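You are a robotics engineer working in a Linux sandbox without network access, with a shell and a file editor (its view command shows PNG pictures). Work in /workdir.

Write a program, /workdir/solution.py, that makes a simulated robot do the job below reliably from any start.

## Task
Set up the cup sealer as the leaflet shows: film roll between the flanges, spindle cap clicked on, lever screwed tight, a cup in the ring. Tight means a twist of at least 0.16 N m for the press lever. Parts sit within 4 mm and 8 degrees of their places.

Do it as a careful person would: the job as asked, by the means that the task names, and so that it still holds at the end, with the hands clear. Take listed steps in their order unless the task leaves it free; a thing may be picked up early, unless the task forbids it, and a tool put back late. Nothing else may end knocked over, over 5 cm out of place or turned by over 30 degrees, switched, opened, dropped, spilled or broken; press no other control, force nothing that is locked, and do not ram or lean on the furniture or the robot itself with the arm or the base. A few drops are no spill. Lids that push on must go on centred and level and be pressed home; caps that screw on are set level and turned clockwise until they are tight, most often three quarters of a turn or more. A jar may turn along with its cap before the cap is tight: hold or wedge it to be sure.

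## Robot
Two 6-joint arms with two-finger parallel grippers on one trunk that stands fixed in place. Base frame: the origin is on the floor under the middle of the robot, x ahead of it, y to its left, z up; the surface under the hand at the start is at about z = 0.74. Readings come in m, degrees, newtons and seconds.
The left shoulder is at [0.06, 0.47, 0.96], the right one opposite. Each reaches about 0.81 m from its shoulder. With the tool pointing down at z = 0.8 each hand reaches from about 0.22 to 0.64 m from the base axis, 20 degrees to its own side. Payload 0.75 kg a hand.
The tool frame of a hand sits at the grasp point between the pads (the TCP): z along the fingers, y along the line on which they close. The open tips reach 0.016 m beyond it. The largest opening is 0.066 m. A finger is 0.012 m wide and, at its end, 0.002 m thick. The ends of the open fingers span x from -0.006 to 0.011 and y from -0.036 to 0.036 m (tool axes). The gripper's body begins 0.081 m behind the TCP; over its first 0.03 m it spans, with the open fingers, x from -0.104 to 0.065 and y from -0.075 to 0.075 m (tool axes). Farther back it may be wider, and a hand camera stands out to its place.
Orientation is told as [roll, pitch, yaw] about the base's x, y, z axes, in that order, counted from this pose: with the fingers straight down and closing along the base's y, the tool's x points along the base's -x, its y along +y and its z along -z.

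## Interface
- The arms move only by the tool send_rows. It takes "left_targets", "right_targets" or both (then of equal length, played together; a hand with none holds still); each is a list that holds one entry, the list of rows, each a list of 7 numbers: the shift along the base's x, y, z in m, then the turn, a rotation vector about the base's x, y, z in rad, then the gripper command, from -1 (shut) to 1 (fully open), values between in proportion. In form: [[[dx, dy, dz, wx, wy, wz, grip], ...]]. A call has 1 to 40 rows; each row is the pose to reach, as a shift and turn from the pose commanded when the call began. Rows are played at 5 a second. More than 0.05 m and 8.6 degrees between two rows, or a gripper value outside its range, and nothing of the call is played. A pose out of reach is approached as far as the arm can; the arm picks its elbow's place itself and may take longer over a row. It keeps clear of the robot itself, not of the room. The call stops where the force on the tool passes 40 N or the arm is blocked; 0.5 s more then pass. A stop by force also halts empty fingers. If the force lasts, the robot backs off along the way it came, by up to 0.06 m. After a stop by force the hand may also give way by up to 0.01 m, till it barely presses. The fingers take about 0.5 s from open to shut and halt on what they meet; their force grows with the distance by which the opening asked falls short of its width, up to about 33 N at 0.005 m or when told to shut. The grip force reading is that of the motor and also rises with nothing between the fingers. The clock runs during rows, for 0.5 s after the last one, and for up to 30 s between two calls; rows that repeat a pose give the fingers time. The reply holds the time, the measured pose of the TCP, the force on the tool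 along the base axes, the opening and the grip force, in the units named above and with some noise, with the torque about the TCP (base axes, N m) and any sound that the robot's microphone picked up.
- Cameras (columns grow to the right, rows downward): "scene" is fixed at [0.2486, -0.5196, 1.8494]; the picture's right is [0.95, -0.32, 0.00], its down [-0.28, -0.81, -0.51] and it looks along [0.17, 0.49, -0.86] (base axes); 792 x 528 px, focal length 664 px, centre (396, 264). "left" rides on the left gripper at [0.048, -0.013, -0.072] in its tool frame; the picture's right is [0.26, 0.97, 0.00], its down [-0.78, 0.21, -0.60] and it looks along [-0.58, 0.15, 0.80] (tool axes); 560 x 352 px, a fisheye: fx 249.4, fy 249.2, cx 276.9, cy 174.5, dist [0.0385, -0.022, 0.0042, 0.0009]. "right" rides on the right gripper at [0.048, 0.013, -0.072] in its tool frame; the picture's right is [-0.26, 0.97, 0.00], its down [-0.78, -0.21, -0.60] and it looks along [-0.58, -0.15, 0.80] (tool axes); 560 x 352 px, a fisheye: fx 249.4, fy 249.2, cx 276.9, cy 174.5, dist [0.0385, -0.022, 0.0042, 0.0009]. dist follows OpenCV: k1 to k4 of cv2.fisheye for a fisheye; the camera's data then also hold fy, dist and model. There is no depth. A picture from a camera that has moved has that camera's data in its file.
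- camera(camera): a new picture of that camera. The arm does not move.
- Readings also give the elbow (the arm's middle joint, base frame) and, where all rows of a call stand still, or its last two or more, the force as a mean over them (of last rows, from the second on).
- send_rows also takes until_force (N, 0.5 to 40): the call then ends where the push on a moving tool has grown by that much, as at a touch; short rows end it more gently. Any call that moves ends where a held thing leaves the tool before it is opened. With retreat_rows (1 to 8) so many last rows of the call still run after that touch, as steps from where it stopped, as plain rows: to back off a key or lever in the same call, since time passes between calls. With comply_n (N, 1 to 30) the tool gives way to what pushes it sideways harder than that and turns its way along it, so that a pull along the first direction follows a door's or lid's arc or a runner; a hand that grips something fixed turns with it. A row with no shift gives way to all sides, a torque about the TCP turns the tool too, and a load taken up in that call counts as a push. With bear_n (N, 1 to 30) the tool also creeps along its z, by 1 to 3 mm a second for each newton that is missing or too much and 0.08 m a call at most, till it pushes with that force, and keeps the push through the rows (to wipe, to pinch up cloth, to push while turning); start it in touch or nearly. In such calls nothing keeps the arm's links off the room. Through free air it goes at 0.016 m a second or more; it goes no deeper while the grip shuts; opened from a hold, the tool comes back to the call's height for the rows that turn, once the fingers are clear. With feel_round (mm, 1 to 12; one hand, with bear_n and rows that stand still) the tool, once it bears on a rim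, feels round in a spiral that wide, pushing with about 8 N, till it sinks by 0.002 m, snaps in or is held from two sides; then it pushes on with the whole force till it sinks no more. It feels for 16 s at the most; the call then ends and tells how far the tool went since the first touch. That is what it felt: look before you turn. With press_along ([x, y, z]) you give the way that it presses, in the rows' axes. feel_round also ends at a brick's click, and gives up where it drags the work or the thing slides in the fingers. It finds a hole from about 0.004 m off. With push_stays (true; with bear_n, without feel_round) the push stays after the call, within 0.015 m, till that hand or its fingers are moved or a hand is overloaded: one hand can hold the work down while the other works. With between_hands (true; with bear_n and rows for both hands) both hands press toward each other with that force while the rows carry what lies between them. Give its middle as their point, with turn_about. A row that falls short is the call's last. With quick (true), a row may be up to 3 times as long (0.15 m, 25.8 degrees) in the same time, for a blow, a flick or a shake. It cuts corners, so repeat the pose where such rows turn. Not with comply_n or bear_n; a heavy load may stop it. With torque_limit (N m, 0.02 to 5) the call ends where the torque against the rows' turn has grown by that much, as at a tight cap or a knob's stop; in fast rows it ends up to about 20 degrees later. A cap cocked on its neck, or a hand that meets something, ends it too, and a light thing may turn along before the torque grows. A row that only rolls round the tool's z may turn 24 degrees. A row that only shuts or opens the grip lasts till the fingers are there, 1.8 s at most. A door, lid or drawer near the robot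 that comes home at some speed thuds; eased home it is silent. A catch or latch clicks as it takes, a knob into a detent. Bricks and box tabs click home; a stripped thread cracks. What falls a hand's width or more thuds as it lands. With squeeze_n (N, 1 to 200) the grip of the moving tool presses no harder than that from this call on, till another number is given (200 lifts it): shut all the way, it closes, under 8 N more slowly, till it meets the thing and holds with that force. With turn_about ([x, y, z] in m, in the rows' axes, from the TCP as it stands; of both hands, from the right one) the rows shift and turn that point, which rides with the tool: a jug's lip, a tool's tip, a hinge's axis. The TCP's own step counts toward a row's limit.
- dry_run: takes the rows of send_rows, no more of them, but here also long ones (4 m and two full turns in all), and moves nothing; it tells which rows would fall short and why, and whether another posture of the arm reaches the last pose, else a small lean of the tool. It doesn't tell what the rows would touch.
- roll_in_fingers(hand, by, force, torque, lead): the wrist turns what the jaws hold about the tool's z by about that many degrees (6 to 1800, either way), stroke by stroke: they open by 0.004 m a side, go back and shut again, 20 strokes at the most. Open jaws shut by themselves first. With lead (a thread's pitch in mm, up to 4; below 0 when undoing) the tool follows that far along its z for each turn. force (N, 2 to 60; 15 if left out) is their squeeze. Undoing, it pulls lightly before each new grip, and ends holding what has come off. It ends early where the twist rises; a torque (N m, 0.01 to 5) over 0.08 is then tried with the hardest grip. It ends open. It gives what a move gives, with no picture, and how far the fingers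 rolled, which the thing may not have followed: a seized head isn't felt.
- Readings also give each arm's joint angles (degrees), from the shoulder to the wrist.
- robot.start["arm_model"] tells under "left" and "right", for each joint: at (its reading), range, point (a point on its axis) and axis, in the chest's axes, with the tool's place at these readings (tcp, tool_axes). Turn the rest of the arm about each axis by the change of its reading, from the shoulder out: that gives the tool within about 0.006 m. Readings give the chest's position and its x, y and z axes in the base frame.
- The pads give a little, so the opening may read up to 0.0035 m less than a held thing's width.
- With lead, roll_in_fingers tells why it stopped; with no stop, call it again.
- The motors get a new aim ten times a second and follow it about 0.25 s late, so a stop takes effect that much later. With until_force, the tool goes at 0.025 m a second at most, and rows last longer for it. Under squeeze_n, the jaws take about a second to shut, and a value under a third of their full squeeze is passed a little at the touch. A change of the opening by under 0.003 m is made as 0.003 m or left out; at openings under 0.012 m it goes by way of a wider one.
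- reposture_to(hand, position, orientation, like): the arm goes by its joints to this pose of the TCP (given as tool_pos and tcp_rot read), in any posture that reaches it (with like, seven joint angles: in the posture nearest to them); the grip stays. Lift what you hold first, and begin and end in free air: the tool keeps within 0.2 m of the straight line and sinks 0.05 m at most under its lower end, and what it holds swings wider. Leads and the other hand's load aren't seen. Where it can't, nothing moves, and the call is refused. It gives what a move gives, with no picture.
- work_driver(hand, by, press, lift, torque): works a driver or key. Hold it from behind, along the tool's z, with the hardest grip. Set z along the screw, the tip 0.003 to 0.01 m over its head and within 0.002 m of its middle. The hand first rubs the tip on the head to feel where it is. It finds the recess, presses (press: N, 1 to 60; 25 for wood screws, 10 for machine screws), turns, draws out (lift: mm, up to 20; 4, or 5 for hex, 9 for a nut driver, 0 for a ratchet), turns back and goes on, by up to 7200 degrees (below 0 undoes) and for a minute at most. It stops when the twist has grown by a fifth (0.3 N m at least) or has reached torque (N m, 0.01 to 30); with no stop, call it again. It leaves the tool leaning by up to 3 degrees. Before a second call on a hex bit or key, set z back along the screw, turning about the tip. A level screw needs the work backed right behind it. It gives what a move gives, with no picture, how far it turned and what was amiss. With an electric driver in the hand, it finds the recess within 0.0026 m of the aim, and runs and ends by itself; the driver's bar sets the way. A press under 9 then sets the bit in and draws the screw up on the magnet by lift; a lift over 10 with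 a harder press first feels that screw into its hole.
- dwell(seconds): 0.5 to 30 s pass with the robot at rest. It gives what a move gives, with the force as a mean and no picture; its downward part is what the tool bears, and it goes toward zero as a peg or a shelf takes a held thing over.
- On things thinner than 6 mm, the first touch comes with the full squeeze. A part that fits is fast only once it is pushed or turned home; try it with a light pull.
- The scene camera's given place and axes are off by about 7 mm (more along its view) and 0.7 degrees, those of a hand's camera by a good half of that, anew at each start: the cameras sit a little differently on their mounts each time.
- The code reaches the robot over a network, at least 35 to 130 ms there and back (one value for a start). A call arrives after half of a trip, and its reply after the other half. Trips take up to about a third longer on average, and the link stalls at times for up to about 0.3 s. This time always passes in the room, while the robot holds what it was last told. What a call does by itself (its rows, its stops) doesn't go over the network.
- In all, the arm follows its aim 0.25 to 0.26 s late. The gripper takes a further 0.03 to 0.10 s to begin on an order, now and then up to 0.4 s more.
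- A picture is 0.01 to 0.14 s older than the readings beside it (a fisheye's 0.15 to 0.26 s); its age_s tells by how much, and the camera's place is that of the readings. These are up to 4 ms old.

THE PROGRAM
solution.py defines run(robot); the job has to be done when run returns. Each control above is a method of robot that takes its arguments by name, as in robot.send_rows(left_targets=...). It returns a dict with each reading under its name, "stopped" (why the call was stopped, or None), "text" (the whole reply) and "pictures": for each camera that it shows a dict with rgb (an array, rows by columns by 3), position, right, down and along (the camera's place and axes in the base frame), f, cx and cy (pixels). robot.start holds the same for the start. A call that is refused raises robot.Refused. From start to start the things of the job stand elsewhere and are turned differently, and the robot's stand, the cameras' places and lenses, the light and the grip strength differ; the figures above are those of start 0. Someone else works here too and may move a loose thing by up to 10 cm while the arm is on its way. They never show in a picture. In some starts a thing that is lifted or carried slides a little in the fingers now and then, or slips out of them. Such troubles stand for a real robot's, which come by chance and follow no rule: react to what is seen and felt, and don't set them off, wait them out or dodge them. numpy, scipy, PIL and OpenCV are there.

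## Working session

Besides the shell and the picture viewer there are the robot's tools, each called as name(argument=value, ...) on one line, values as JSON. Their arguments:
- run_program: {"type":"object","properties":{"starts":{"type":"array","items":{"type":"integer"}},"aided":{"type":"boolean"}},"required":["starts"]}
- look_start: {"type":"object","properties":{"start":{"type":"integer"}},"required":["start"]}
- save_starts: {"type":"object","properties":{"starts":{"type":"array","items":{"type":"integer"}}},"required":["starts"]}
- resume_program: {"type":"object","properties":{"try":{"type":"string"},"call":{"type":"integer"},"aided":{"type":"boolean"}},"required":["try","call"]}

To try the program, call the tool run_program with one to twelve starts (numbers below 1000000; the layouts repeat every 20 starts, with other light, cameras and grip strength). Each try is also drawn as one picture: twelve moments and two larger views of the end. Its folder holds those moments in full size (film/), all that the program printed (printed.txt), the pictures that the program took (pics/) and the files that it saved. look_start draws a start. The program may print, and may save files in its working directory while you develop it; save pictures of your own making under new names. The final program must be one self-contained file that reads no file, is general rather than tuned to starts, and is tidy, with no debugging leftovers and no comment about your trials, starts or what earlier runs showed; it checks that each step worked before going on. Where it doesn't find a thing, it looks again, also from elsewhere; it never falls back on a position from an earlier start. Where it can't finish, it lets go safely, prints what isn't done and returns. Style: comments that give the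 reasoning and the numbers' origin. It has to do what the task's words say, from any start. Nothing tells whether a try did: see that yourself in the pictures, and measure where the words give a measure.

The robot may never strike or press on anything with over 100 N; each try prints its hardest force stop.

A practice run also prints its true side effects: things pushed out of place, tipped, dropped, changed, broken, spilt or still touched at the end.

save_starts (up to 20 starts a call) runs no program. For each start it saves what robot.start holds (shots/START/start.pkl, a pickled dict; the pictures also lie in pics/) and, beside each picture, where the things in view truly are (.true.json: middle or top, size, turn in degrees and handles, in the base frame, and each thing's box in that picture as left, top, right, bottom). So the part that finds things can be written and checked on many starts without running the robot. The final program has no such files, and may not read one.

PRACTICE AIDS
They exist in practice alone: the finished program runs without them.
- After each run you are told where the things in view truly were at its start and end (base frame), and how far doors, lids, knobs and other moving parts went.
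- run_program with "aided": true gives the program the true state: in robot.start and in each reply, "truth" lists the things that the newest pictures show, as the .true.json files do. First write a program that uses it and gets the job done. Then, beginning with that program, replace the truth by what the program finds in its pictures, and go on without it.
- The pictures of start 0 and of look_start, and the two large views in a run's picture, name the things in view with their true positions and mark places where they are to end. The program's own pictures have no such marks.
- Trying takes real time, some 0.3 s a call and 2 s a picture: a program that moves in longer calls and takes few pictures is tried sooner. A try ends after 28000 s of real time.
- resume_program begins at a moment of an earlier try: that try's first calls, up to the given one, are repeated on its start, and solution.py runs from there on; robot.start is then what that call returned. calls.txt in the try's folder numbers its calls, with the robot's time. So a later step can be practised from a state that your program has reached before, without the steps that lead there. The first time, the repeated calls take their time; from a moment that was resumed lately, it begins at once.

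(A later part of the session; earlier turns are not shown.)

```bash
cd /workdir && cat src/m_bench.py src/j_parts.py
```

```text
# ---------------------------------------------------------------- looking

class Bench:
    """The two hands and what they know of the table."""

    def __init__(self, robot):
        self.robot, self.room = robot, Room()
        scene = View(robot.start["pictures"]["scene"])
        place, share = find_sealer(scene)
        self.calibration = Calibration(*place)
        self.room.things.update(sealer=(SEALER, self.calibration.sealer()), leaflet=(LEAFLET, find_leaflet(scene)))
        self.hands = [Hand(robot, side, self.room, self.calibration) for side in ("right", "left")]
        for hand, other in (self.hands, self.hands[::-1]):
            hand.other = other
            view = View(robot.start["pictures"][hand.side])
            hand.mount = fit_mount(hand.side, view, hand.opening)[0]
            hand.study(view)
        for hand in self.hands:
            hand.reposture(PARK[hand.side])
        self.parts, self.block = make_parts(), make_block()
        self.whim = 0.0  # how much chance has a say in the choice of views, so that a second try differs from the first

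    def use(self, hand):
        """One arm works at a time; the other waits over its own side of the table."""
        other = hand.other
        if other.held is None and not other.parked():
            other.travel(PARK[other.side])
        return hand

    def peek(self, hand, postures):
        """A picture from the first of these postures that can be reached, as a list of one view or none."""
        hand.grip = OPEN
        for narrow in (False, True):
            for q in postures[:1] if narrow else postures[:40:8]:
                try:
                    hand.travel(q, narrow=narrow)
                except NoPath:
                    continue
                return [hand.look()]
        return []

    def tour(self, hand):
        """Pictures of the sealer in unlike postures, for the calibration."""
        side, views, used = -SENSE[self.use(hand).side], [], [hand.q]
        for target, way in (((-0.03, 0, 0.18), (0.5, -0.6 * side, -0.6)), ((0.03, 0.06 * side, 0.2), (0.1, -0.7 * side, -0.7)),
                            ((-0.08, 0, 0.15), (0.4, -0.8 * side, -0.5))):
            Q = viewpoints(hand, apply(self.calibration.sealer(), target), [way], (0.3, 0.36))
            views += self.peek(hand, sorted(Q, key=lambda q: -min(norm(q - u) for u in used)) if views else Q)
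            used.append(hand.q)
        return views

    def sweep(self, hand, scatter=0.0):
        """Pictures of the hand's side of the table."""
        places = np.array([(0.34, 0.2), (0.52, 0.22), (0.68, 0.22), (0.66, 0.42), (0.5, 0.42), (0.34, 0.4)])
        places = places * (1, -SENSE[self.use(hand).side]) + (0, self.calibration.sealer()[1, 3])
        return sum((self.overlook(hand, place) for place in self.room.lots.normal(places, scatter)), [])

    def overlook(self, hand, place):
        target, ways = np.array([*place, TABLE + 0.01]), np.array([(0, 0, -1), (0.25, 0, -1), (0.5, 0, -1)])
        hidden = [self.room.hidden(target - 0.34 * way, target[None], self.room.own[hand.side])[0] for way in ways]
        return self.peek(hand, viewpoints(hand, target, ways, (0.34, 0.38), 0.1 * np.arange(3) + hidden))

    def survey(self):
        """Find every part. Until they are known, the hands stay above the tallest of them."""
        self.room.floor = TABLE + 0.21
        seen = {hand: self.tour(hand) + self.sweep(hand) for hand in self.hands}
        self.room.floor = TABLE
        for hand, views in seen.items():
            for view in views:
                view.pose = self.calibration.tool(hand.side, view.read[hand.side]) @ hand.mount
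                view.doubt = np.diag(Calibration.LEFT_OVER)
        self.room.things["leaflet"] = (LEAFLET, refit_leaflet(seen[self.hands[0]], self.room.things["leaflet"][1]))
        for hand, views in seen.items():
            for view in views:
                view.blockers.update({name: self.room.things[name] for name in ("sealer", "leaflet")})
            hand.wood = wood_tone(views)
            for view in views:
                view.wood = hand.wood
        finder = Finder(sum(seen.values(), []))
        for part in self.parts + [self.block]:
            self.find(finder, part, False)
        inner, _, outer = self.parts[:3]
        # The flanges come lying the way they go on, hubs apart.
        if inner.pose is not None and outer.pose is not None and inner.pose[1, 2] < outer.pose[1, 2]:
            first = inner.pose
            self.record(inner, outer.pose, True)
            self.record(outer, first, True)

    def find(self, finder, part, fallen=True):
        fit = finder.find(part, [p for p in self.parts + [self.block] if p is not part and p.name in self.room.things], fallen)
        if fit is None:
            return False
        # From afar, the two ends of the roll and of the cap look alike. They come with the roll's mark and the cap's
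        # closed end to the right, and a part that has been shifted is taken to point much as it did.
        before = EY if part.pose is None else part.pose[:3, 2]
        self.record(part, part.reversed(fit.pose) if part.ends_alike and fit.pose[:3, 2] @ before < 0 else fit.pose, True)
        for view in finder.views:
            view.blockers[part.name] = (part.shape, part.pose)
        return True

    def find_near(self, part):
        middle, hand = part.middle[:2], self.use(self.nearest(part))
        places = middle + grid((-0.07, 0.07), (-0.07, 0.07))[[0, 1, 3, 2]] + self.room.lots.normal(0, 0.05 * self.whim, (4, 2))
        views = sum((self.overlook(hand, place) for place in places), [])
        return bool(views) and self.find(Finder(views, middle - 0.25, middle + 0.25), part)

    def find_anywhere(self, part):
        return self.find(Finder(self.sweep(self.hands[0], 0.03) + self.sweep(self.hands[1], 0.03)), part)

    def find_in_seat(self, part):
        """Look all along the part's way into its seat."""
        trial, views = copy.copy(part), []
        places = [self.calibration.sealer() @ part.seat.short_by(d) for d in np.arange(0, part.seat.mouth, 0.008)]
        trial.pose = min(places, key=lambda T: 0 if part.pose is None else apart(T, part.pose)[0])
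        for _ in range(2):
            views += self.side_view(self.use(self.nearest(trial)), trial, [unit(trial.middle - view.pose[:3, 3]) for view in views])
        return self.adopt(part, views, places)

    def find_on_sealer(self, part):
        """Look on the tray and on the top. Both are as grey as some parts, so here the edges alone propose places."""
        sealer, places, views = self.calibration.sealer(), [], []
        for hand in self.hands:
            for target, way in (((-0.09, 0, 0.14), (0.5, 0.4, -0.8)), ((0.04, 0, 0.24), (0.4, 0.5, -0.8))):
                way = np.array(way) * (1, SENSE[hand.side], 1)
                views += self.peek(self.use(hand), viewpoints(hand, apply(sealer, target), [way], (0.3, 0.36)))
        moves = shifts(grid(*[np.arange(-0.08, 0.081, 0.004)] * 2, [0]))
        for x, z in ((-100, TRAY_TOP), (50, BODY_TOP)):
            for lie in part.falls + part.lies[:part.rest is None]:
                found = []
                for spin in part.spins(lie, 6):
                    T = sealer @ upright(x, z) @ pose(rot_z(spin)) @ shift(-apply(lie, part.centre) * (1, 1, 0)) @ lie
                    scores = sum(Outline(view, part.shape, T, (part.name,)).scores(moves, 2, 60) for view in views)
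                    found.append((scores.max(), moves[scores.argmax()] @ T))
                places += [T for _, T in sorted(found, key=lambda item: -item[0])[:3]]
        return self.adopt(part, views, places)

    def adopt(self, part, views, places):
        """Record the best fit near any of these places on the sealer, whose own edges bear out a fair share of any shape."""
        fits = [part.fit(views, T, *np.array([4 * MM, 3 * DEG, 3 * MM, 4 * DEG]) * doubt) for T in places if views for doubt in (1, 2.5)]
        fits = [fit for fit in fits if fit.believable and fit.agreement > 0.55]
        if fits:
            self.record(part, max(fits, key=lambda fit: fit.agreement).pose)
        return bool(fits)

    def nearest(self, part):
        return self.hands[int(part.middle[1] > self.calibration.sealer()[1, 3])]

    def holder(self, part):
        return next((hand for hand in self.hands if hand.held is part), None)

    def record(self, part, T, on_table=False):
        part.pose = T
        self.room.things[part.name] = (part.shape, T)
        if self.holder(part):
            part.in_hand = inv(self.holder(part).tool) @ T
        if on_table and part.on_rest(T):
            self.room.things[part.name + " rest"] = part.its_rest()

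    def side_view(self, hand, part, unlike=(), target=None):
        """A close picture that shows much of a part, along a way well apart from the given ones."""
        target = part.middle if target is None else target
        ways = np.array([(math.cos(a) * math.cos(b), math.sin(a) * math.cos(b), -math.sin(b))
                         for b, count in ((88 * DEG, 1), (62 * DEG, 8), (40 * DEG, 14), (20 * DEG, 18))
                         for a in np.arange(count) * 2 * math.pi / count])
        own = [name for name in self.room.things if name.startswith(hand.side)]
        costs, shown = self.room.lots.uniform(0, self.whim, len(ways)), np.zeros(len(ways))
        for k, way in enumerate(ways):
            eye = target - 0.25 * way
            local = apply(inv(part.pose), eye)
            points, tangents, lengths, _ = (column[::3] for column in part.shape.edges(local))
            lengths = lengths * np.linalg.norm(np.cross(tangents, unit(local - part.centre)), axis=1)
            shown[k] = lengths[part.shape.clear | ~part.shape.hides(local, points)].sum()
            hidden = self.room.hidden(eye, apply(part.pose, points), (*own, part.name)).mean()
            alike = max([0] + [1 - math.sqrt(max(0, 1 - (way @ other) ** 2)) / 0.75 for other in unlike])
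            costs[k] += 1.5 * hidden + 1.2 * alike
        costs += 3 * np.maximum(0.5 - shown / shown.max(), 0)  # end-on, a rod shows next to nothing
        return self.peek(hand, viewpoints(hand, target, ways, (0.18, 0.23, 0.29, 0.36), costs))

    def close_fit(self, hand, part, views):
        """Fit a resting part in views of which the last is the hand's present one. Also gives the pose for that hand's use."""
        fit = part.fit(views, part.pose, 3 * MM, 2.5 * DEG, 2 * MM, 2 * DEG)
        if not fit.believable or fit.supports[-1] < 0.25 * fit.sizes[-1] - 5:
            raise Trouble("the %s is not where it was" % part.name)
        if part.hollow and part.mouth_evidence(views, fit.pose) < -0.25:
            self.record(part, part.reversed(fit.pose))
            raise Trouble("the %s lies the other way round" % part.name)
        self.record(part, fit.pose)
        return hand.tool @ hand.mount @ inv(views[-1].pose) @ fit.seen[-1]

# ---------------------------------------------------------------- the parts and how they are found

# Colours as ranges of log green, log red/green and log blue/green, each less that of the table's wood in the
# same camera, which takes out the exposure and the colour cast.
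COLOURS = {
    "orange": ((-1.6, 0.35, -1.8), (0.3, 1.0, -0.15)),
    "red": ((-1.8, 0.45, -0.1), (0.0, 1.6, 0.45)),
    "blue": ((-1.3, -0.9, 0.42), (0.3, -0.25, 1.2)),
    "teal": ((-0.5, -0.8, 0.0), (0.8, -0.22, 0.35)),
    "film": ((-0.1, -0.8, 0.05), (1.5, -0.06, 0.35)),
    "grey": ((-0.65, -0.2, 0.09), (1.5, -0.06, 0.36)),
    "black": ((-4.0, -0.28, 0.08), (-0.45, -0.01, 0.5)),
    "brown": ((-0.9, 0.06, -0.45), (0.3, 0.3, -0.06)),
    "wood": ((-1.5, -0.05, -0.45), (0.5, 0.3, 0.08)),
}
BITS = {name: 1 << k for k, name in enumerate(COLOURS)}


def tones(view):
    r, g, b = cv2.split(np.log(cv2.GaussianBlur(view.rgb.astype(np.float32), (0, 0), 0.7) + 6))
    return cv2.merge([g, r - g, b - g])


def wood_tone(views):
    """The table's tone in the views of one camera."""
    points = grid(np.arange(0.27, 0.8, 0.02), np.arange(-0.55, 0.6, 0.02), [TABLE + MM])
    samples = []
    for view in views:
        pixels, seen = view.sees(points, margin=0)
        samples.append(view.lookup(tones(view), pixels[seen]))
    return np.median(np.concatenate(samples), axis=0)


def colour_bits(view):
    """For each pixel, a bit for each of the colours."""
    if view.colours is None:
        relative = tones(view) - view.wood.astype(np.float32)
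        view.colours = sum((cv2.inRange(relative, *COLOURS[name]) > 0) * np.uint16(bit) for name, bit in BITS.items())
    return view.colours


def round_about(radius, z, count=12):
    a = np.arange(count) * 2 * math.pi / count
    return np.c_[radius * np.cos(a), radius * np.sin(a), np.full(count, z)]


def on_axis(low, high, count=10):
    return np.c_[np.zeros((count, 2)), np.linspace(low, high, count)]


def lying(height, rise=0.0):
    """A round part on its side with its z along the table's x, rising by an angle."""
    return pose(rot_y((90 - rise) * DEG), (0, 0, height * MM))


def standing(height=0.0, upside_down=False):
    return pose(rot_x(math.pi * upside_down), (0, 0, height * MM))


class Part:
    """A thing to be found: its shape, where it has which colour, the ways in which it comes lying on the table or on
    its rest, and further ways in which it can lie after a fall."""

    def __init__(self, name, shape, paint, lies, falls=(), rest=None, is_round=True, glints=False):
        self.name, self.shape, self.lies, self.falls, self.is_round, self.glints = name, shape, lies, list(falls), is_round, glints
        self.paint = {colour: np.array(points, float) * MM for colour, points in paint.items()}
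        self.rest = rest  # length, width and height of the wooden rest on which it comes
        self.centre = np.mean(shape.bounds, axis=0)
        self.buttons, self.spread = (), 0.0  # where a fingertip may push it home, and the hand's opening for that
        self.seat = self.entry = self.grips = self.weight = self.fastening = None
        self.ends_alike = self.hollow = self.fastened = False
        self.pose = self.origin = self.in_hand = None  # where it is, where it was picked up, and its pose in the tool's frame

    def goes(self, seat, weight, *grips):
        self.seat, self.entry, self.weight, self.grips = seat, self.entry or seat, weight, grips
        return self

    def on_rest(self, T):
        """Whether the part, at this pose, lies at the height of its rest."""
        return self.rest is not None and abs(T[2, 3] - TABLE - self.lies[0][2, 3]) < 5 * MM and abs(T[2, 2]) < 0.3

    def its_rest(self):
        """The rest under the part as (shape, pose)."""
        length, width, height = self.rest
        return (Shape().box((-length / 2, length / 2), (-width / 2, width / 2), (0, height), edges=False),
                on_table(*self.middle[:2], math.atan2(self.pose[1, 2], self.pose[0, 2])))

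    @property
    def middle(self):
        return apply(self.pose, self.centre)

    def spins(self, lie, step):
        """The turns on the table that make a difference to a way of lying."""
        return np.arange(0, 360, 360 if self.is_round and abs(lie[2, 2]) > 0.99 else step) * DEG

    def reversed(self, T):
        return turned(T, math.pi * T[:3, 0], apply(T, self.centre))

    def mouth_evidence(self, views, T):
        """Above 0 if the views show a hollow part's mouth where this pose has it, below 0 if it's at the other end.
        The middle of the mouth has under half of its rim's brightness, that of the closed end about as much."""
        evidence = 0.0
        for view in views:
            for sign, end in ((1, T), (-1, self.reversed(T))):
                face = end @ shift((0, 0, 2 * self.centre[2]))
                middle, rim = (view.lookup(view.rgb, pixels[seen]).mean(1) for radius in (6, 14.5)
                               for pixels, seen in [view.sees(apply(face, round_about(radius, 0, 24) * MM), (self.name,))])
                if unit(view.pose[:3, 3] - face[:3, 3]) @ face[:3, 2] > 0.5 and min(len(middle), len(rim)) > 12:
                    evidence += sign * np.clip(math.log(0.7 * (np.median(rim) + 2) / (np.median(middle) + 2)), -0.4, 0.4)
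        return evidence

    def colour_share(self, views, T):
        """How much of the part's first colour shows where it would be at this pose."""
        colour, points = next(iter(self.paint.items()))
        hits = np.concatenate([view.lookup(colour_bits(view), pixels[seen]) & BITS[colour] > 0
                               for view in views for pixels, seen in [view.sees(apply(T, points), (self.name,))]])
        return (hits.sum() + 0.5) / (len(hits) + 1)

    def fit(self, views, T, shift_doubt, turn_doubt, height_doubt=1.5 * MM, tilt_doubt=1 * DEG):
        """Fit the part about a pose in which it rests on something."""
        middle = shift(apply(T, self.centre))
        spread = np.diag([tilt_doubt, tilt_doubt, turn_doubt, shift_doubt, shift_doubt, height_doubt])
        if self.is_round:
            spread[:3] -= np.outer(T[:3, 2], T[:3, 2]) @ spread[:3]
        by_hue = self.glints and middle[2, 3] < TABLE + 0.12  # hue tells steel from the wooden table, not from the sealer
        if by_hue and abs(T[2, 2]) < 0.5:  # from afar, the ends of a steel rod hardly show
            spread[3:, 3:] += 5 * MM * np.outer(T[:3, 2], T[:3, 2])
        fit = track([v.hues() for v in views] if by_hue else views, self.shape, middle, spread, inv(middle) @ T, (self.name,))
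        fit.colour = self.colour_share(views, fit.pose)
        # True places reach a share of 0.5 to 0.8, and a colour of 0.7 or more unless they are seen edge-on.
        fit.believable = fit.support > 30 and fit.share > 0.42 and (fit.colour > 0.5 or fit.share > 0.6)
        return fit


class Finder:
    """Searches views for parts. Their colours, laid on level planes and averaged over the views, propose places;
    a fit of the edges decides."""

    STEP, RISE = 0.004, 0.008

    def __init__(self, views, low=(0.2, -0.72), high=(0.9, 0.72)):
        self.views, self.layers = views, {}
        self.xs, self.ys = (np.arange(a, b, self.STEP) for a, b in zip(low, high))
        self.open = [self._open(view) for view in views]

    @staticmethod
    def _open(view):
        """Where a view shows the table, or what stands on it, rather than the sealer or the leaflet."""
        pixels = grid(np.arange(1, view.height, 4), np.arange(1, view.width, 4))[:, ::-1]
        rays = view.rays(pixels) @ view.pose[:3, :3].T
        points = view.pose[:3, 3] + rays * ((TABLE + MM - view.pose[2, 3]) / np.minimum(rays[:, 2:], -0.05))
        loose = [name for name in view.blockers if name not in ("sealer", "leaflet", "furniture")]
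        seen = view.sees(points, loose, 0)[1] & (rays[:, 2] < -0.05)
        seen = cv2.erode(seen.reshape(-1, len(range(1, view.width, 4))).astype(np.uint8), np.ones((3, 3), np.uint8))
        return cv2.resize(seen, (view.width, view.height), interpolation=cv2.INTER_NEAREST) > 0

    def layer(self, level, colour):
        """For each point of a level plane, the share of the views that show this colour there."""
        if level not in self.layers:
            points = grid(self.xs, self.ys, [TABLE + level * self.RISE]).reshape(len(self.xs), -1, 3)
            votes, total = np.zeros((len(BITS), *points.shape[:2]), np.float32), 0.3
            for view, is_open in zip(self.views, self.open):
                local = apply(inv(view.pose), points).astype(np.float32)
                pixels = view.project(local)
                weight = cv2.remap(is_open.view(np.uint8), pixels, None, cv2.INTER_NEAREST) * (local[..., 2] > 0)
                weight = weight * (0.35 / np.linalg.norm(local, axis=2))  # near views count more
                bits, total = cv2.remap(colour_bits(view), pixels, None, cv2.INTER_NEAREST), total + weight
                for vote, bit in zip(votes, BITS.values()):
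                    vote += weight * (bits & bit > 0)
            self.layers[level] = dict(zip(BITS, (255 * votes / total).astype(np.uint8)))
        return np.pad(self.layers[level][colour] / np.float32(255), 60)

    def proposals(self, part, lies, count):
        """The poses at which the part's colours are there and end where the part ends, the best first."""
        found, size, layer = [], (len(self.xs), len(self.ys)), functools.cache(self.layer)
        for lie in lies:
            terms, plane = [], grid(*[np.arange(-0.22, 0.22, 0.005)] * 2, [0])
            gap = np.min([part.shape.distance(apply(inv(lie), plane + (0, 0, z))) for z in np.arange(0, 0.21, 0.008)], axis=0)
            rim = plane[(gap > 0.007) & (gap < 0.012)]
            for (colour, points), weight in zip(part.paint.items(), (1,) if len(part.paint) == 1 else (0.7, 0.3)):
                points = apply(lie, points)
                halo = rim[cKDTree(points[:, :2]).query(rim[:, :2])[0] < 0.05] + (0, 0, points[:, 2].mean())
                halo = halo[::len(halo) // 24 + 1]
                terms += [(colour, points, weight / len(points)), (colour, halo, -0.5 * weight / len(halo)),
                          ("wood", halo, 0.3 * weight / len(halo))]
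            spins = part.spins(lie, 6)
            scores = np.zeros((len(spins), *size), np.float32)
            for score, spin in zip(scores, spins):
                for colour, points, weight in terms:
                    for x, y, z in points @ rot_z(spin).T:
                        i, j = 60 + int(round(x / self.STEP)), 60 + int(round(y / self.STEP))
                        score += weight * layer(round(z / self.RISE), colour)[i:i + size[0], j:j + size[1]]
            for _ in range(count):
                k, i, j = np.unravel_index(scores.argmax(), scores.shape)
                found.append((float(scores[k, i, j]), on_table(self.xs[i], self.ys[j], spins[k]) @ lie))
                similar = np.abs(wrap(spins - spins[k])) < 35 * DEG
                scores[similar, max(i - 5, 0):i + 6, max(j - 5, 0):j + 6] = -1
        return sorted(found, key=lambda item: -item[0])[:count + 2 * len(lies)]

    def best_views(self, part, T, count=4):
        sizes = [Outline(view, part.shape, T, (part.name,)).weights.sum() for view in self.views]
        return [self.views[k] for k in np.argsort(sizes)[::-1][:count]]

    def find(self, part, others, fallen):
        """The best fit of the part that doesn't lie inside one of the other parts, or None."""
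        fits = []
        for score, T in self.proposals(part, part.lies + part.falls * fallen, 10):
            if score > max([0.3] + [(0.7 if fallen else 0.8) * fit.score for fit in fits]):
                fit = part.fit(self.best_views(part, T), T, 4 * MM, 4 * DEG, 2 * MM, (4 if fallen else 1.5) * DEG)
                # From above, heights are hard to tell; a part that has never been lifted likely lies as it came.
                likely = part.origin is None and any(abs(T[2, 3] - TABLE - lie[2, 3]) < MM for lie in part.lies)
                fit.score, fit.rating = score, fit.share + 0.3 * fit.colour + 0.3 * score + 0.1 * likely
                points = apply(fit.pose, np.concatenate(list(part.paint.values())))
                apart_from_others = all(np.mean(o.shape.distance(apply(inv(o.pose), points)) < 3 * MM) < 0.3 for o in others)
                if fit.believable and fit.colour > 0.5 and apart_from_others:
                    fits.append(fit)
        return max(fits, key=lambda f: f.rating, default=None)
```

```bash
cd /workdir && for s in 1 3 6 9; do echo "== $s"; grep -E "DROP|FIND|PRINT|adopt|finder|handover|=====" runs/039_start$s/log.txt | cut -c1-190; done
```

```text
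== 1
 118.9 ===== inner flange
 268.8 PRINT done: inner flange | 
 268.8 ===== film roll
 334.7 DROP film roll [ 562.4 -147.5 1060.3]
 337.6 PRINT film roll: injected drop | follow<trace<line<g<put<bring<install
 349.9   adopt f057 42 best agree 0.47 share 0.38 colour 0.42 support 54 [ 576.1    2.7 1026.1]
 349.9 FIND find_in_seat film roll False
 384.2   finder f058 share 0.79 colour 0.97 score 1.08
 384.2 FIND find_near film roll True [ 628.9 -103.6  768.7] [14.5 98.9  3.1]
 515.6 PRINT done: film roll | 
 515.6 ===== outer flange
 605.6 PRINT done: outer flange | 
 605.6 ===== cap
 686.9 PRINT done: cap | 
 686.9 ===== roller
 793.1 PRINT done: roller | 
 793.1 ===== winder
 882.2 PRINT done: winder | 
 882.2 ===== pan
 933.1 DROP pan [295.  283.6 814.3]
 936.0 PRINT pan: injected drop | follow<travel<g<put<bring<install
 950.6   finder f096 share 0.69 colour 0.99 score 0.94
 950.6 FIND find_near pan True [294.7 282.7 762.5] [-3.2 -0.2 99.9]
 977.2 PRINT pan: the fingers closed to 0 mm on the pan | take<pick<bring<install
 997.6   finder f100 share 0.65 colour 0.99 score 1.03
 997.6 FIND find_near pan True [308.5 287.9 760.9] [-5.4  8.7 99.5]
1175.2 PRINT done: pan | 
1175.2 ===== ring
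1223.0 DROP ring [326.3  95.7 969.5]
1225.9 PRINT ring: injected drop | follow<travel<g<put<bring<install
1260.5   adopt f123 8 best agree 0.75 share 0.74 colour 0.99 support 447 [316.6  59.9 885.9]
1260.5 FIND find_on_sealer ring True [316.6  59.9 885.9] [ 12.5 -22.   96.7]
1346.8 PRINT done: ring | 
1346.8 ===== cup
1381.6 PRINT cup: the left arm was stopped: stopped in row 11 (left hand): the held thing left the tool; the commanded pose is now the measured one | send<follow<follow<trace<line<g<pick<bri
1394.5 FIND find_near cup False
1462.1 FIND find_anywhere cup False
1480.5   adopt f159 26 best agree 0.42 share 0.39 colour 0.79 support 155 [336.9  45.5 861.4]
1480.5 FIND find_in_seat cup False
1523.2   adopt f180 20 best agree 0.48 share 0.49 colour 0.81 support 49 [ 577.8   77.7 1014.6]
1523.2 FIND find_on_sealer cup False
1523.2 PRINT cup: the cup can't be found | locate<install
1554.3   finder f181 share 0.57 colour 0.92 score 0.90
1554.3 FIND find_near cup True [428.3 200.9 782.6] [ -6.5 -93.3  35.5]
1596.0 PRINT cup: the fingers closed to 41 mm on the cup | take<pick<turn_round<bring<install
1625.5 FIND find_near cup False
1691.1 FIND find_anywhere cup False
1709.2   adopt f211 26 best agree 0.48 share 0.49 colour 0.92 support 113 [328.7  59.1 837.7]
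1709.2 FIND find_in_seat cup False
1748.5   adopt f232 20 best agree 0.49 share 0.48 colour 0.90 support 72 [ 576.1   74.2 1016.7]
1748.5 FIND find_on_sealer cup False
1748.5 PRINT cup: the cup can't be found | locate<install
1748.5 PRINT FAILED giving up on the cup | install<install<run
1764.3 ===== lever
1803.2 DROP lever [ 498.8  175.9 1095.2]
1806.0 PRINT lever: injected drop | follow<travel<g<put<bring<install
1820.1   finder f237 share 0.58 colour 0.94 score 0.95
1820.1 FIND find_near lever True [338.2 248.  751.9] [-56.1  82.6   5.2]
2269.8 PRINT done: lever | 
== 3
 111.1 ===== inner flange
 254.8 PRINT done: inner flange | 
 254.8 ===== film roll
 331.4 DROP film roll [ 619.   -72.  1056.9]
 404.3 PRINT done: film roll | 
 404.3 ===== outer flange
 439.3 DROP outer flange [ 515.9 -224.3  847.2]
 442.1 PRINT outer flange: injected drop | follow<trace<line<g<pick<bring<install
 457.9   finder f022 share 0.72 colour 0.99 score 1.13
 457.9 FIND find_near outer flange True [ 515.1 -225.   789. ] [-55.  -83.3  -5.4]
 543.5 PRINT done: outer flange | 
 543.5 ===== cap
 709.6 PRINT done: cap | 
 709.6 ===== roller
 761.8 DROP roller [444.4 301.2 954. ]
 764.8 PRINT roller: injected drop | follow<travel<g<put<bring<install
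 786.0 FIND find_near roller False
 855.9 FIND find_anywhere roller False
 880.1   adopt f048 4 best agree 0.35 share 0.40 colour 0.94 support 42 [468.5 110.4 925.2]
 880.1 FIND find_in_seat roller False
 908.3   adopt f061 12 best agree 0.48 share 0.47 colour 0.05 support 123 [301.   92.2 878.6]
 908.3 FIND find_on_sealer roller False
 908.3 PRINT roller: the roller can't be found | locate<install
 933.1 FIND find_near roller False
 998.6 FIND find_anywhere roller False
1025.5   adopt f066 4 best agree 0.43 share 0.44 colour 0.75 support 79 [455.1 106.  934.1]
1025.5 FIND find_in_seat roller False
1050.5   adopt f079 12 best agree 0.49 share 0.49 colour 0.10 support 125 [301.  101.9 879.2]
1050.5 FIND find_on_sealer roller False
1050.5 PRINT roller: the roller can't be found | locate<install
1074.1 FIND find_near roller False
1144.2 FIND find_anywhere roller False
1168.5   adopt f084 4 best agree 0.35 share 0.40 colour 0.87 support 44 [468.2 110.8 925.4]
1168.5 FIND find_in_seat roller False
1196.9   adopt f097 12 best agree 0.49 share 0.49 colour 0.10 support 128 [301.4 102.8 878.7]
1196.9 FIND find_on_sealer roller False
1196.9 PRINT roller: the roller can't be found | locate<install
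1196.9 PRINT FAILED giving up on the roller | install<install<run
1210.5 ===== winder
1255.7 DROP winder [ 621.6  459.  1178. ]
1258.5 PRINT winder: injected drop | follow<travel<g<put<bring<install
1272.8   finder f102 share 0.72 colour 0.99 score 1.15
1272.8 FIND find_near winder True [751.8 428.5 749.8] [99.7 -6.  -3.9]
1356.8 PRINT done: winder | 
1356.8 ===== pan
1387.6 DROP pan [325.3 479.  812.6]
1390.6 PRINT pan: injected drop | follow<trace<line<g<pick<bring<install
1405.5   finder f112 share 0.81 colour 0.97 score 1.16
1405.5 FIND find_near pan True [327.9 479.9 751.7] [  1.7   1.8 100. ]
1531.5 PRINT done: pan | 
1531.5 ===== ring
1567.7 DROP ring [313. 306. 894.]
1570.5 PRINT ring: injected drop | follow<travel<g<put<bring<install
1586.6   finder f125 share 0.82 colour 0.99 score 1.16
1586.6 FIND find_near ring True [313.9 309.6 751.6] [  0.7  -0.  100. ]
1667.5 PRINT done: ring | 
1667.5 ===== cup
1677.6 PRINT cup: the cup is not where it was | close_fit<pick<bring<install
1702.4   finder f133 share 0.72 colour 0.87 score 1.07
1702.4 FIND find_near cup True [470.9 324.4 778.3] [-94.1  27.3  19.8]
1796.5 PRINT done: cup | 
1796.5 ===== lever
1828.7 DROP lever [480.1 404.3 807.5]
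1831.5 PRINT lever: injected drop | follow<trace<line<g<pick<bring<install
1847.6   finder f143 share 0.69 colour 0.96 score 1.14
1847.6 FIND find_near lever True [481.7 401.  751.3] [-69.6  71.7   4.4]
2349.0 PRINT done: lever | 
== 6
 110.2 ===== inner flange
 248.0 PRINT done: inner flange | 
 248.0 ===== film roll
 292.4 DROP film roll [ 488.2 -194.9  950.2]
 295.2 PRINT film roll: injected drop | follow<travel<g<put<bring<install
 310.9   finder f014 share 0.79 colour 0.91 score 1.16
 310.9 FIND find_near film roll True [ 394.  -160.   779.5] [ 84.8 -49.9 -18. ]
 439.8 PRINT done: film roll | 
 439.8 ===== outer flange
 512.2 DROP outer flange [ 610.5  -42.5 1063. ]
 515.0 PRINT outer flange: injected drop | follow<trace<line<g<put<bring<install
 526.2   adopt f039 10 best agree 0.26 share 0.26 colour 0.10 support 57 [ 618.3   28.6 1052.1]
 526.2 FIND find_in_seat outer flange False
 543.5   finder f040 share 0.84 colour 0.99 score 1.10
 543.5 FIND find_near outer flange True [ 628.7 -103.4  750.6] [   0.5    0.8 -100. ]
 572.8 handover outer flange 1.23 from right at [ 292.9  -91.4 1185. ] [-0.1  0.7 -0.7] family 1 p [ 5.8 -4.8 16.7] z [-0.7  0.6 -0.3]
 614.4 handover outer flange 1.59 from left at [ 363.6  183.4 1145.6] [-0.2 -0.9 -0.4] family 0 p [-36.6  26.8   2. ] z [ 1.  -0.2  0. ]
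 765.2 PRINT done: outer flange | 
 765.2 ===== cap
 791.8 DROP cap [ 446.4 -286.2  826.7]
 794.6 PRINT cap: injected drop | follow<travel<g<put<bring<install
 808.7   finder f062 share 0.60 colour 0.72 score 0.94
 808.7 FIND find_near cap True [ 345.  -290.3  752.8] [-9.6  0.9 99.5]
 845.4 PRINT cap: the cap lies the other way round | close_fit<pick<turn_round<bring<install
 863.2   finder f064 share 0.56 colour 0.74 score 1.00
 863.2 FIND find_near cap True [ 345.7 -290.9  752.2] [ -8.4   6.7 -99.4]
 958.4 PRINT done: cap | 
 958.4 ===== roller
1010.0 DROP roller [508.7 303.5 961.2]
1012.8 PRINT roller: injected drop | follow<travel<g<put<bring<install
1026.9 FIND find_near roller False
1094.5   finder f075 share 0.48 colour 0.94 score 1.08
1094.5 FIND find_anywhere roller True [437.7 288.8 750.2] [-85.2 -52.2  -3.6]
1132.8 PRINT roller: no free path for the left arm | travel<g<put<bring<install
1132.8 PRINT roller: no free path for the left arm | travel<g<put<bring<install
1132.8 handover roller 0.95 from left at [ 267.5 -139.4 1143.5] [-0.3 -0.8  0.6] family 0 p [  6.1   3.5 -58. ] z [-0.9 -0.5  0. ]
1132.8 PRINT roller: no free path for the left arm | travel<g<hand_over<put<set_down<free_hands<install
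1132.8 PRINT FAILED giving up on the roller | install<install<run
1132.8 handover roller 0.95 from left at [ 301.3  -14.5 1048.8] [-0.2 -1.   0.2] family 0 p [  6.9   1.2 -58. ] z [-1.  -0.2  0. ]
1132.8 PRINT clearing away: no free path for the left arm | travel<g<hand_over<put<set_down<free_hands<clear_away
1132.8 handover roller 0.95 from left at [ 290.   154.7 1197.3] [ 0.1 -1.  -0.2] family 0 p [  6.6   2.4 -58. ] z [-0.9 -0.3  0. ]
1132.8 PRINT clearing away: no free path for the left arm | travel<g<hand_over<put<set_down<free_hands<clear_away
1132.8 handover roller 0.95 from left at [ 430.4   63.6 1183.3] [-0.2 -1.   0.2] family 0 p [  6.1   3.5 -58. ] z [-0.9 -0.5  0. ]
1132.8 PRINT clearing away: no free path for the left arm | travel<g<hand_over<put<set_down<free_hands<clear_away
1132.8 ===== winder
1132.8 PRINT winder: the winder is not where it was | close_fit<pick<bring<install
1132.8 FIND find_near winder False
1223.4 FIND find_anywhere winder False
1267.9   adopt f084 4 best agree 0.40 share 0.40 colour 0.02 support 115 [ 465.5   82.7 1000.3]
1267.9 FIND find_in_seat winder False
1285.0   adopt f097 12 best agree 0.47 share 0.45 colour 0.02 support 59 [297.  154.3 878.5]
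1285.0 FIND find_on_sealer winder False
1285.0 PRINT winder: the winder can't be found | locate<install
1285.0 FIND find_near winder False
1345.9 FIND find_anywhere winder False
1388.7   adopt f102 4 best agree 0.32 share 0.31 colour 0.02 support 67 [ 465.5  104.6 1001.5]
1388.7 FIND find_in_seat winder False
1408.4   adopt f115 12 best agree 0.47 share 0.47 colour 0.01 support 106 [305.9  83.9 903. ]
1408.4 FIND find_on_sealer winder False
1408.4 PRINT winder: the winder can't be found | locate<install
1408.4 handover roller 0.95 from left at [ 352.6   17.4 1100.8] [ 0.3 -1.  -0. ] family 0 p [  6.9   1.2 -58. ] z [-1.  -0.2  0. ]
1408.4 PRINT winder: no free path for the left arm | travel<g<hand_over<put<set_down<free_hands<install
1408.4 PRINT FAILED giving up on the winder | install<install<run
1408.4 handover roller 0.95 from left at [ 323.1  122.1 1132.3] [-0.1 -1.  -0.1] family 0 p [  6.6   2.4 -58. ] z [-0.9 -0.3  0. ]
1408.4 PRINT clearing away: no free path for the left arm | travel<g<hand_over<put<set_down<free_hands<clear_away
1408.4 handover roller 0.95 from left at [ 412.8   -1.8 1149. ] [-0.4 -0.9 -0.2] family 0 p [  6.9   1.2 -58. ] z [-1.  -0.2  0. ]
1408.4 PRINT clearing away: no free path for the left arm | travel<g<hand_over<put<set_down<free_hands<clear_away
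1408.4 handover roller 0.95 from left at [ 400.7 -102.3 1198.4] [-0.  -1.   0.1] family 0 p [  6.6   2.4 -58. ] z [-0.9 -0.3  0. ]
1408.4 PRINT clearing away: no free path for the left arm | travel<g<hand_over<put<set_down<free_hands<clear_away
1408.4 ===== pan
1408.4 PRINT pan: the pan is not where it was | close_fit<pick<bring<install
1408.4 FIND find_near pan False
1499.7 FIND find_anywhere pan False
1499.7 FIND find_in_seat pan False
1548.1   adopt f128 12 best agree 0.49 share 0.47 colour 0.77 support 110 [408.5  59.9 892.8]
1548.1 FIND find_on_sealer pan False
1548.1 PRINT pan: the pan can't be found | locate<install
1548.1 FIND find_near pan False
1609.5 FIND find_anywhere pan False
1609.5 FIND find_in_seat pan False
1658.1   adopt f141 12 best agree 0.48 share 0.47 colour 0.67 support 107 [408.4  58.5 891. ]
1658.1 FIND find_on_sealer pan False
1658.1 PRINT pan: the pan can't be found | locate<install
1658.1 handover roller 0.95 from left at [ 356.9   97.6 1153.4] [-0.1 -0.9 -0.3] family 0 p [  6.6   2.4 -58. ] z [-0.9 -0.3  0. ]
1658.1 PRINT pan: no free path for the left arm | travel<g<hand_over<put<set_down<free_hands<install
1658.1 PRINT FAILED giving up on the pan | install<install<run
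1658.1 handover roller 0.94 from left at [ 383.7   43.  1076. ] [-0.2 -1.  -0.2] family 0 p [  6.9  -1.2 -58. ] z [-1.   0.2  0. ]
1658.1 PRINT clearing away: no free path for the left arm | travel<g<hand_over<put<set_down<free_hands<clear_away
1658.1 handover roller 0.95 from left at [ 460.7   41.7 1193.8] [-0.1 -0.9 -0.3] family 0 p [  6.6   2.4 -58. ] z [-0.9 -0.3  0. ]
1658.1 PRINT clearing away: no free path for the left arm | travel<g<hand_over<put<set_down<free_hands<clear_away
1658.1 handover roller 0.95 from left at [ 299.    46.1 1122.4] [ 0.2 -1.   0.2] family 0 p [  6.1   3.5 -58. ] z [-0.9 -0.5  0. ]
1658.1 PRINT clearing away: no free path for the left arm | travel<g<hand_over<put<set_down<free_hands<clear_away
1658.1 ===== ring
1658.1 PRINT ring: the ring is not where it was | close_fit<pick<bring<install
1658.1 FIND find_near ring False
1747.5 FIND find_anywhere ring False
1747.5 FIND find_in_seat ring False
1795.8   adopt f151 8 best agree 0.47 share 0.49 colour 0.35 support 69 [371.6  94.6 869.8]
1795.8 FIND find_on_sealer ring False
1795.8 PRINT ring: the ring can't be found | locate<install
1795.8 FIND find_near ring False
1855.6 FIND find_anywhere ring False
1855.6 FIND find_in_seat ring False
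1904.4   adopt f160 8 best agree 0.45 share 0.51 colour 0.23 support 88 [366.4  91.4 874. ]
1904.4 FIND find_on_sealer ring False
1904.4 PRINT ring: the ring can't be found | locate<install
1904.4 handover roller 0.95 from left at [ 334.9   81.6 1196.1] [-0.1 -1.  -0.1] family 0 p [  6.1   3.5 -58. ] z [-0.9 -0.5  0. ]
1904.4 PRINT ring: no free path for the left arm | travel<g<hand_over<put<set_down<free_hands<install
1904.4 PRINT FAILED giving up on the ring | install<install<run
1904.4 handover roller 0.95 from left at [ 336.1   79.  1063.6] [ 0.4 -0.9 -0.1] family 0 p [  6.1   3.5 -58. ] z [-0.9 -0.5  0. ]
1904.4 PRINT clearing away: no free path for the left arm | travel<g<hand_over<put<set_down<free_hands<clear_away
1904.4 handover roller 0.95 from left at [ 306.3  -84.  1178.1] [-0.2 -0.9  0.4] family 0 p [  6.6   2.4 -58. ] z [-0.9 -0.3  0. ]
1904.4 PRINT clearing away: no free path for the left arm | travel<g<hand_over<put<set_down<free_hands<clear_away
1904.4 handover roller 0.95 from left at [ 342.   -55.5 1170.4] [-0.1 -0.9  0.3] family 0 p [  6.6   2.4 -58. ] z [-0.9 -0.3  0. ]
1904.4 PRINT clearing away: no free path for the left arm | travel<g<hand_over<put<set_down<free_hands<clear_away
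1904.4 ===== lever
1904.4 PRINT lever: the lever is not where it was | close_fit<pick<bring<install
1904.4 FIND find_near lever False
1994.2 FIND find_anywhere lever False
2037.7   adopt f165 4 best agree 0.26 share 0.26 colour 0.05 support 51 [ 543.6  126.7 1087.8]
2037.7 FIND find_in_seat lever False
2055.7   adopt f178 12 best agree 0.45 share 0.43 colour 0.50 support 32 [563.9  21.  985.4]
2055.7 FIND find_on_sealer lever False
2055.7 PRINT lever: the lever can't be found | locate<install
2055.7 FIND find_near lever False
2116.3 FIND find_anywhere lever False
2161.7   adopt f183 4 best agree 0.30 share 0.29 colour 0.06 support 59 [ 513.    98.9 1090. ]
2161.7 FIND find_in_seat lever False
2181.7   adopt f196 12 best agree 0.45 share 0.46 colour 0.05 support 60 [296.8  83.4 871.7]
2181.7 FIND find_on_sealer lever False
2181.7 PRINT lever: the lever can't be found | locate<install
2181.7 handover roller 0.95 from left at [ 309.9   63.3 1163.9] [-0.1 -0.9 -0.3] family 0 p [  6.6   2.4 -58. ] z [-0.9 -0.3  0. ]
2181.7 PRINT lever: no free path for the left arm | travel<g<hand_over<put<set_down<free_hands<install
2181.7 PRINT FAILED giving up on the lever | install<install<run
2181.7 handover roller 0.95 from left at [ 393.8   17.6 1147.4] [-0.2 -1.  -0.2] family 0 p [  6.6   2.4 -58. ] z [-0.9 -0.3  0. ]
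2181.7 PRINT clearing away: no free path for the left arm | travel<g<hand_over<put<set_down<free_hands<clear_away
2181.7 handover roller 0.95 from left at [ 439.     5.1 1196.6] [-0.1 -1.  -0. ] family 0 p [  6.6   2.4 -58. ] z [-0.9 -0.3  0. ]
2181.7 PRINT clearing away: no free path for the left arm | travel<g<hand_over<put<set_down<free_hands<clear_away
2181.7 handover roller 0.95 from left at [ 271.3   61.  1129.8] [ 0.1 -0.9  0.4] family 0 p [  6.1   3.5 -58. ] z [-0.9 -0.5  0. ]
2181.7 PRINT clearing away: no free path for the left arm | travel<g<hand_over<put<set_down<free_hands<clear_away
2181.7 handover roller 0.95 from left at [ 312.7   21.9 1077. ] [ 0.3 -0.9  0.1] family 0 p [  6.1   3.5 -58. ] z [-0.9 -0.5  0. ]
2181.7 PRINT clearing away: no free path for the left arm | travel<g<hand_over<put<set_down<free_hands<clear_away
2181.7 handover roller 0.95 from left at [ 308.2   91.3 1152.4] [-0.1 -1.  -0.1] family 0 p [  6.6   2.4 -58. ] z [-0.9 -0.3  0. ]
2181.7 PRINT clearing away: no free path for the left arm | travel<g<hand_over<put<set_down<free_hands<clear_away
2181.7 handover roller 0.95 from left at [ 287.6 -146.1 1147.6] [-0.1 -0.9  0.3] family 0 p [  6.1   3.5 -58. ] z [-0.9 -0.5  0. ]
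2181.7 PRINT clearing away: no free path for the left arm | travel<g<hand_over<put<set_down<free_hands<clear_away
== 9
 110.2 ===== inner flange
 298.2 PRINT done: inner flange | 
 298.2 ===== film roll
 336.0 DROP film roll [ 433.1 -160.8  902. ]
 338.7 PRINT film roll: injected drop | follow<travel<g<put<bring<install
 353.5   finder f017 share 0.72 colour 0.97 score 1.11
 353.5 FIND find_near film roll True [ 306.1 -218.2  768.6] [-80.8 -58.9   0.7]
 487.8 PRINT done: film roll | 
 487.8 ===== outer flange
 524.6 DROP outer flange [ 602.8 -155.4  917.4]
 527.3 PRINT outer flange: injected drop | follow<travel<g<put<bring<install
 540.6   finder f031 share 0.79 colour 0.99 score 1.11
 540.6 FIND find_near outer flange True [ 681.7 -245.5  749.9] [ -3.1   0.2 100. ]
 626.4 PRINT done: outer flange | 
 626.4 ===== cap
 655.4 DROP cap [ 645.8 -148.8 1068.2]
 658.1 PRINT cap: injected drop | follow<travel<g<put<bring<install
 680.6   finder f042 share 0.74 colour 0.88 score 1.13
 680.6 FIND find_near cap True [726.6  47.4 752.1] [  1.3  -1.  100. ]
 680.6 PRINT cap: neither hand can get hold of the cap | pick<bring<install
 680.6 FIND find_near cap False
 736.4   finder f043 share 0.73 colour 0.77 score 0.98
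 736.4 FIND find_anywhere cap True [727.5  47.1 752.3] [  0.   -0.5 100. ]
 736.4 PRINT cap: neither hand can get hold of the cap | pick<bring<install
 751.3 FIND find_near cap False
 806.8   finder f044 share 0.72 colour 0.87 score 1.05
 806.8 FIND find_anywhere cap True [726.8  47.2 752.1] [  0.5  -0.1 100. ]
 806.8 PRINT cap: neither hand can get hold of the cap | pick<bring<install
 806.8 PRINT FAILED giving up on the cap | install<install<run
 814.5 ===== roller
 851.0 DROP roller [703.7 320.4 903. ]
 853.8 PRINT roller: injected drop | follow<travel<g<put<bring<install
 866.8   finder f049 share 0.62 colour 0.99 score 1.20
 866.8 FIND find_near roller True [665.3 274.1 746.1] [  -1.4 -100.    -0.4]
 993.7 PRINT done: roller | 
 993.7 ===== winder
1039.2 DROP winder [615.1 331.4 964. ]
1041.9 PRINT winder: injected drop | follow<travel<g<put<bring<install
1056.7   finder f063 share 0.75 colour 0.99 score 1.17
1056.7 FIND find_near winder True [682.1 347.6 752.2] [-27.8  96.   -4.1]
1147.4 PRINT done: winder | 
1147.4 ===== pan
1180.2 DROP pan [365.2 398.7 818.7]
1183.0 PRINT pan: injected drop | follow<travel<g<put<bring<install
1200.2   finder f074 share 0.77 colour 0.93 score 1.12
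1200.2 FIND find_near pan True [364.1 397.4 752.1] [ 3.  -2.4 99.9]
1340.0 PRINT done: pan | 
1340.0 ===== ring
1370.3 DROP ring [ 363.4  232.8 1037.4]
1373.0 PRINT ring: injected drop | follow<travel<g<put<bring<install
1386.3 FIND find_near ring False
1449.1   finder f087 share 0.80 colour 0.93 score 1.05
1449.1 FIND find_anywhere ring True [346.3 623.6 751.5] [-3.9  2.8 99.9]
1576.7 PRINT ring: the ring has not stayed in its place | finish<install
1588.4   adopt f096 2 best agree 0.60 share 0.60 colour 0.74 support 339 [370.8  95.6 887.9]
1588.4 FIND find_in_seat ring True [370.8  95.6 887.9] [ -1.5   0.5 100. ]
1609.2 PRINT ring: the fingers closed to 4 mm on the ring | take<pick<bring<install
1628.5   adopt f102 2 best agree 0.59 share 0.59 colour 0.89 support 359 [374.8  90.1 888.1]
1628.5 FIND find_in_seat ring True [374.8  90.1 888.1] [ -0.1   1.1 100. ]
1653.2 PRINT ring: the fingers closed to 2 mm on the ring | take<pick<bring<install
1653.2 PRINT FAILED giving up on the ring | install<install<run
1665.9 ===== lever
2107.6 PRINT done: lever | 
```

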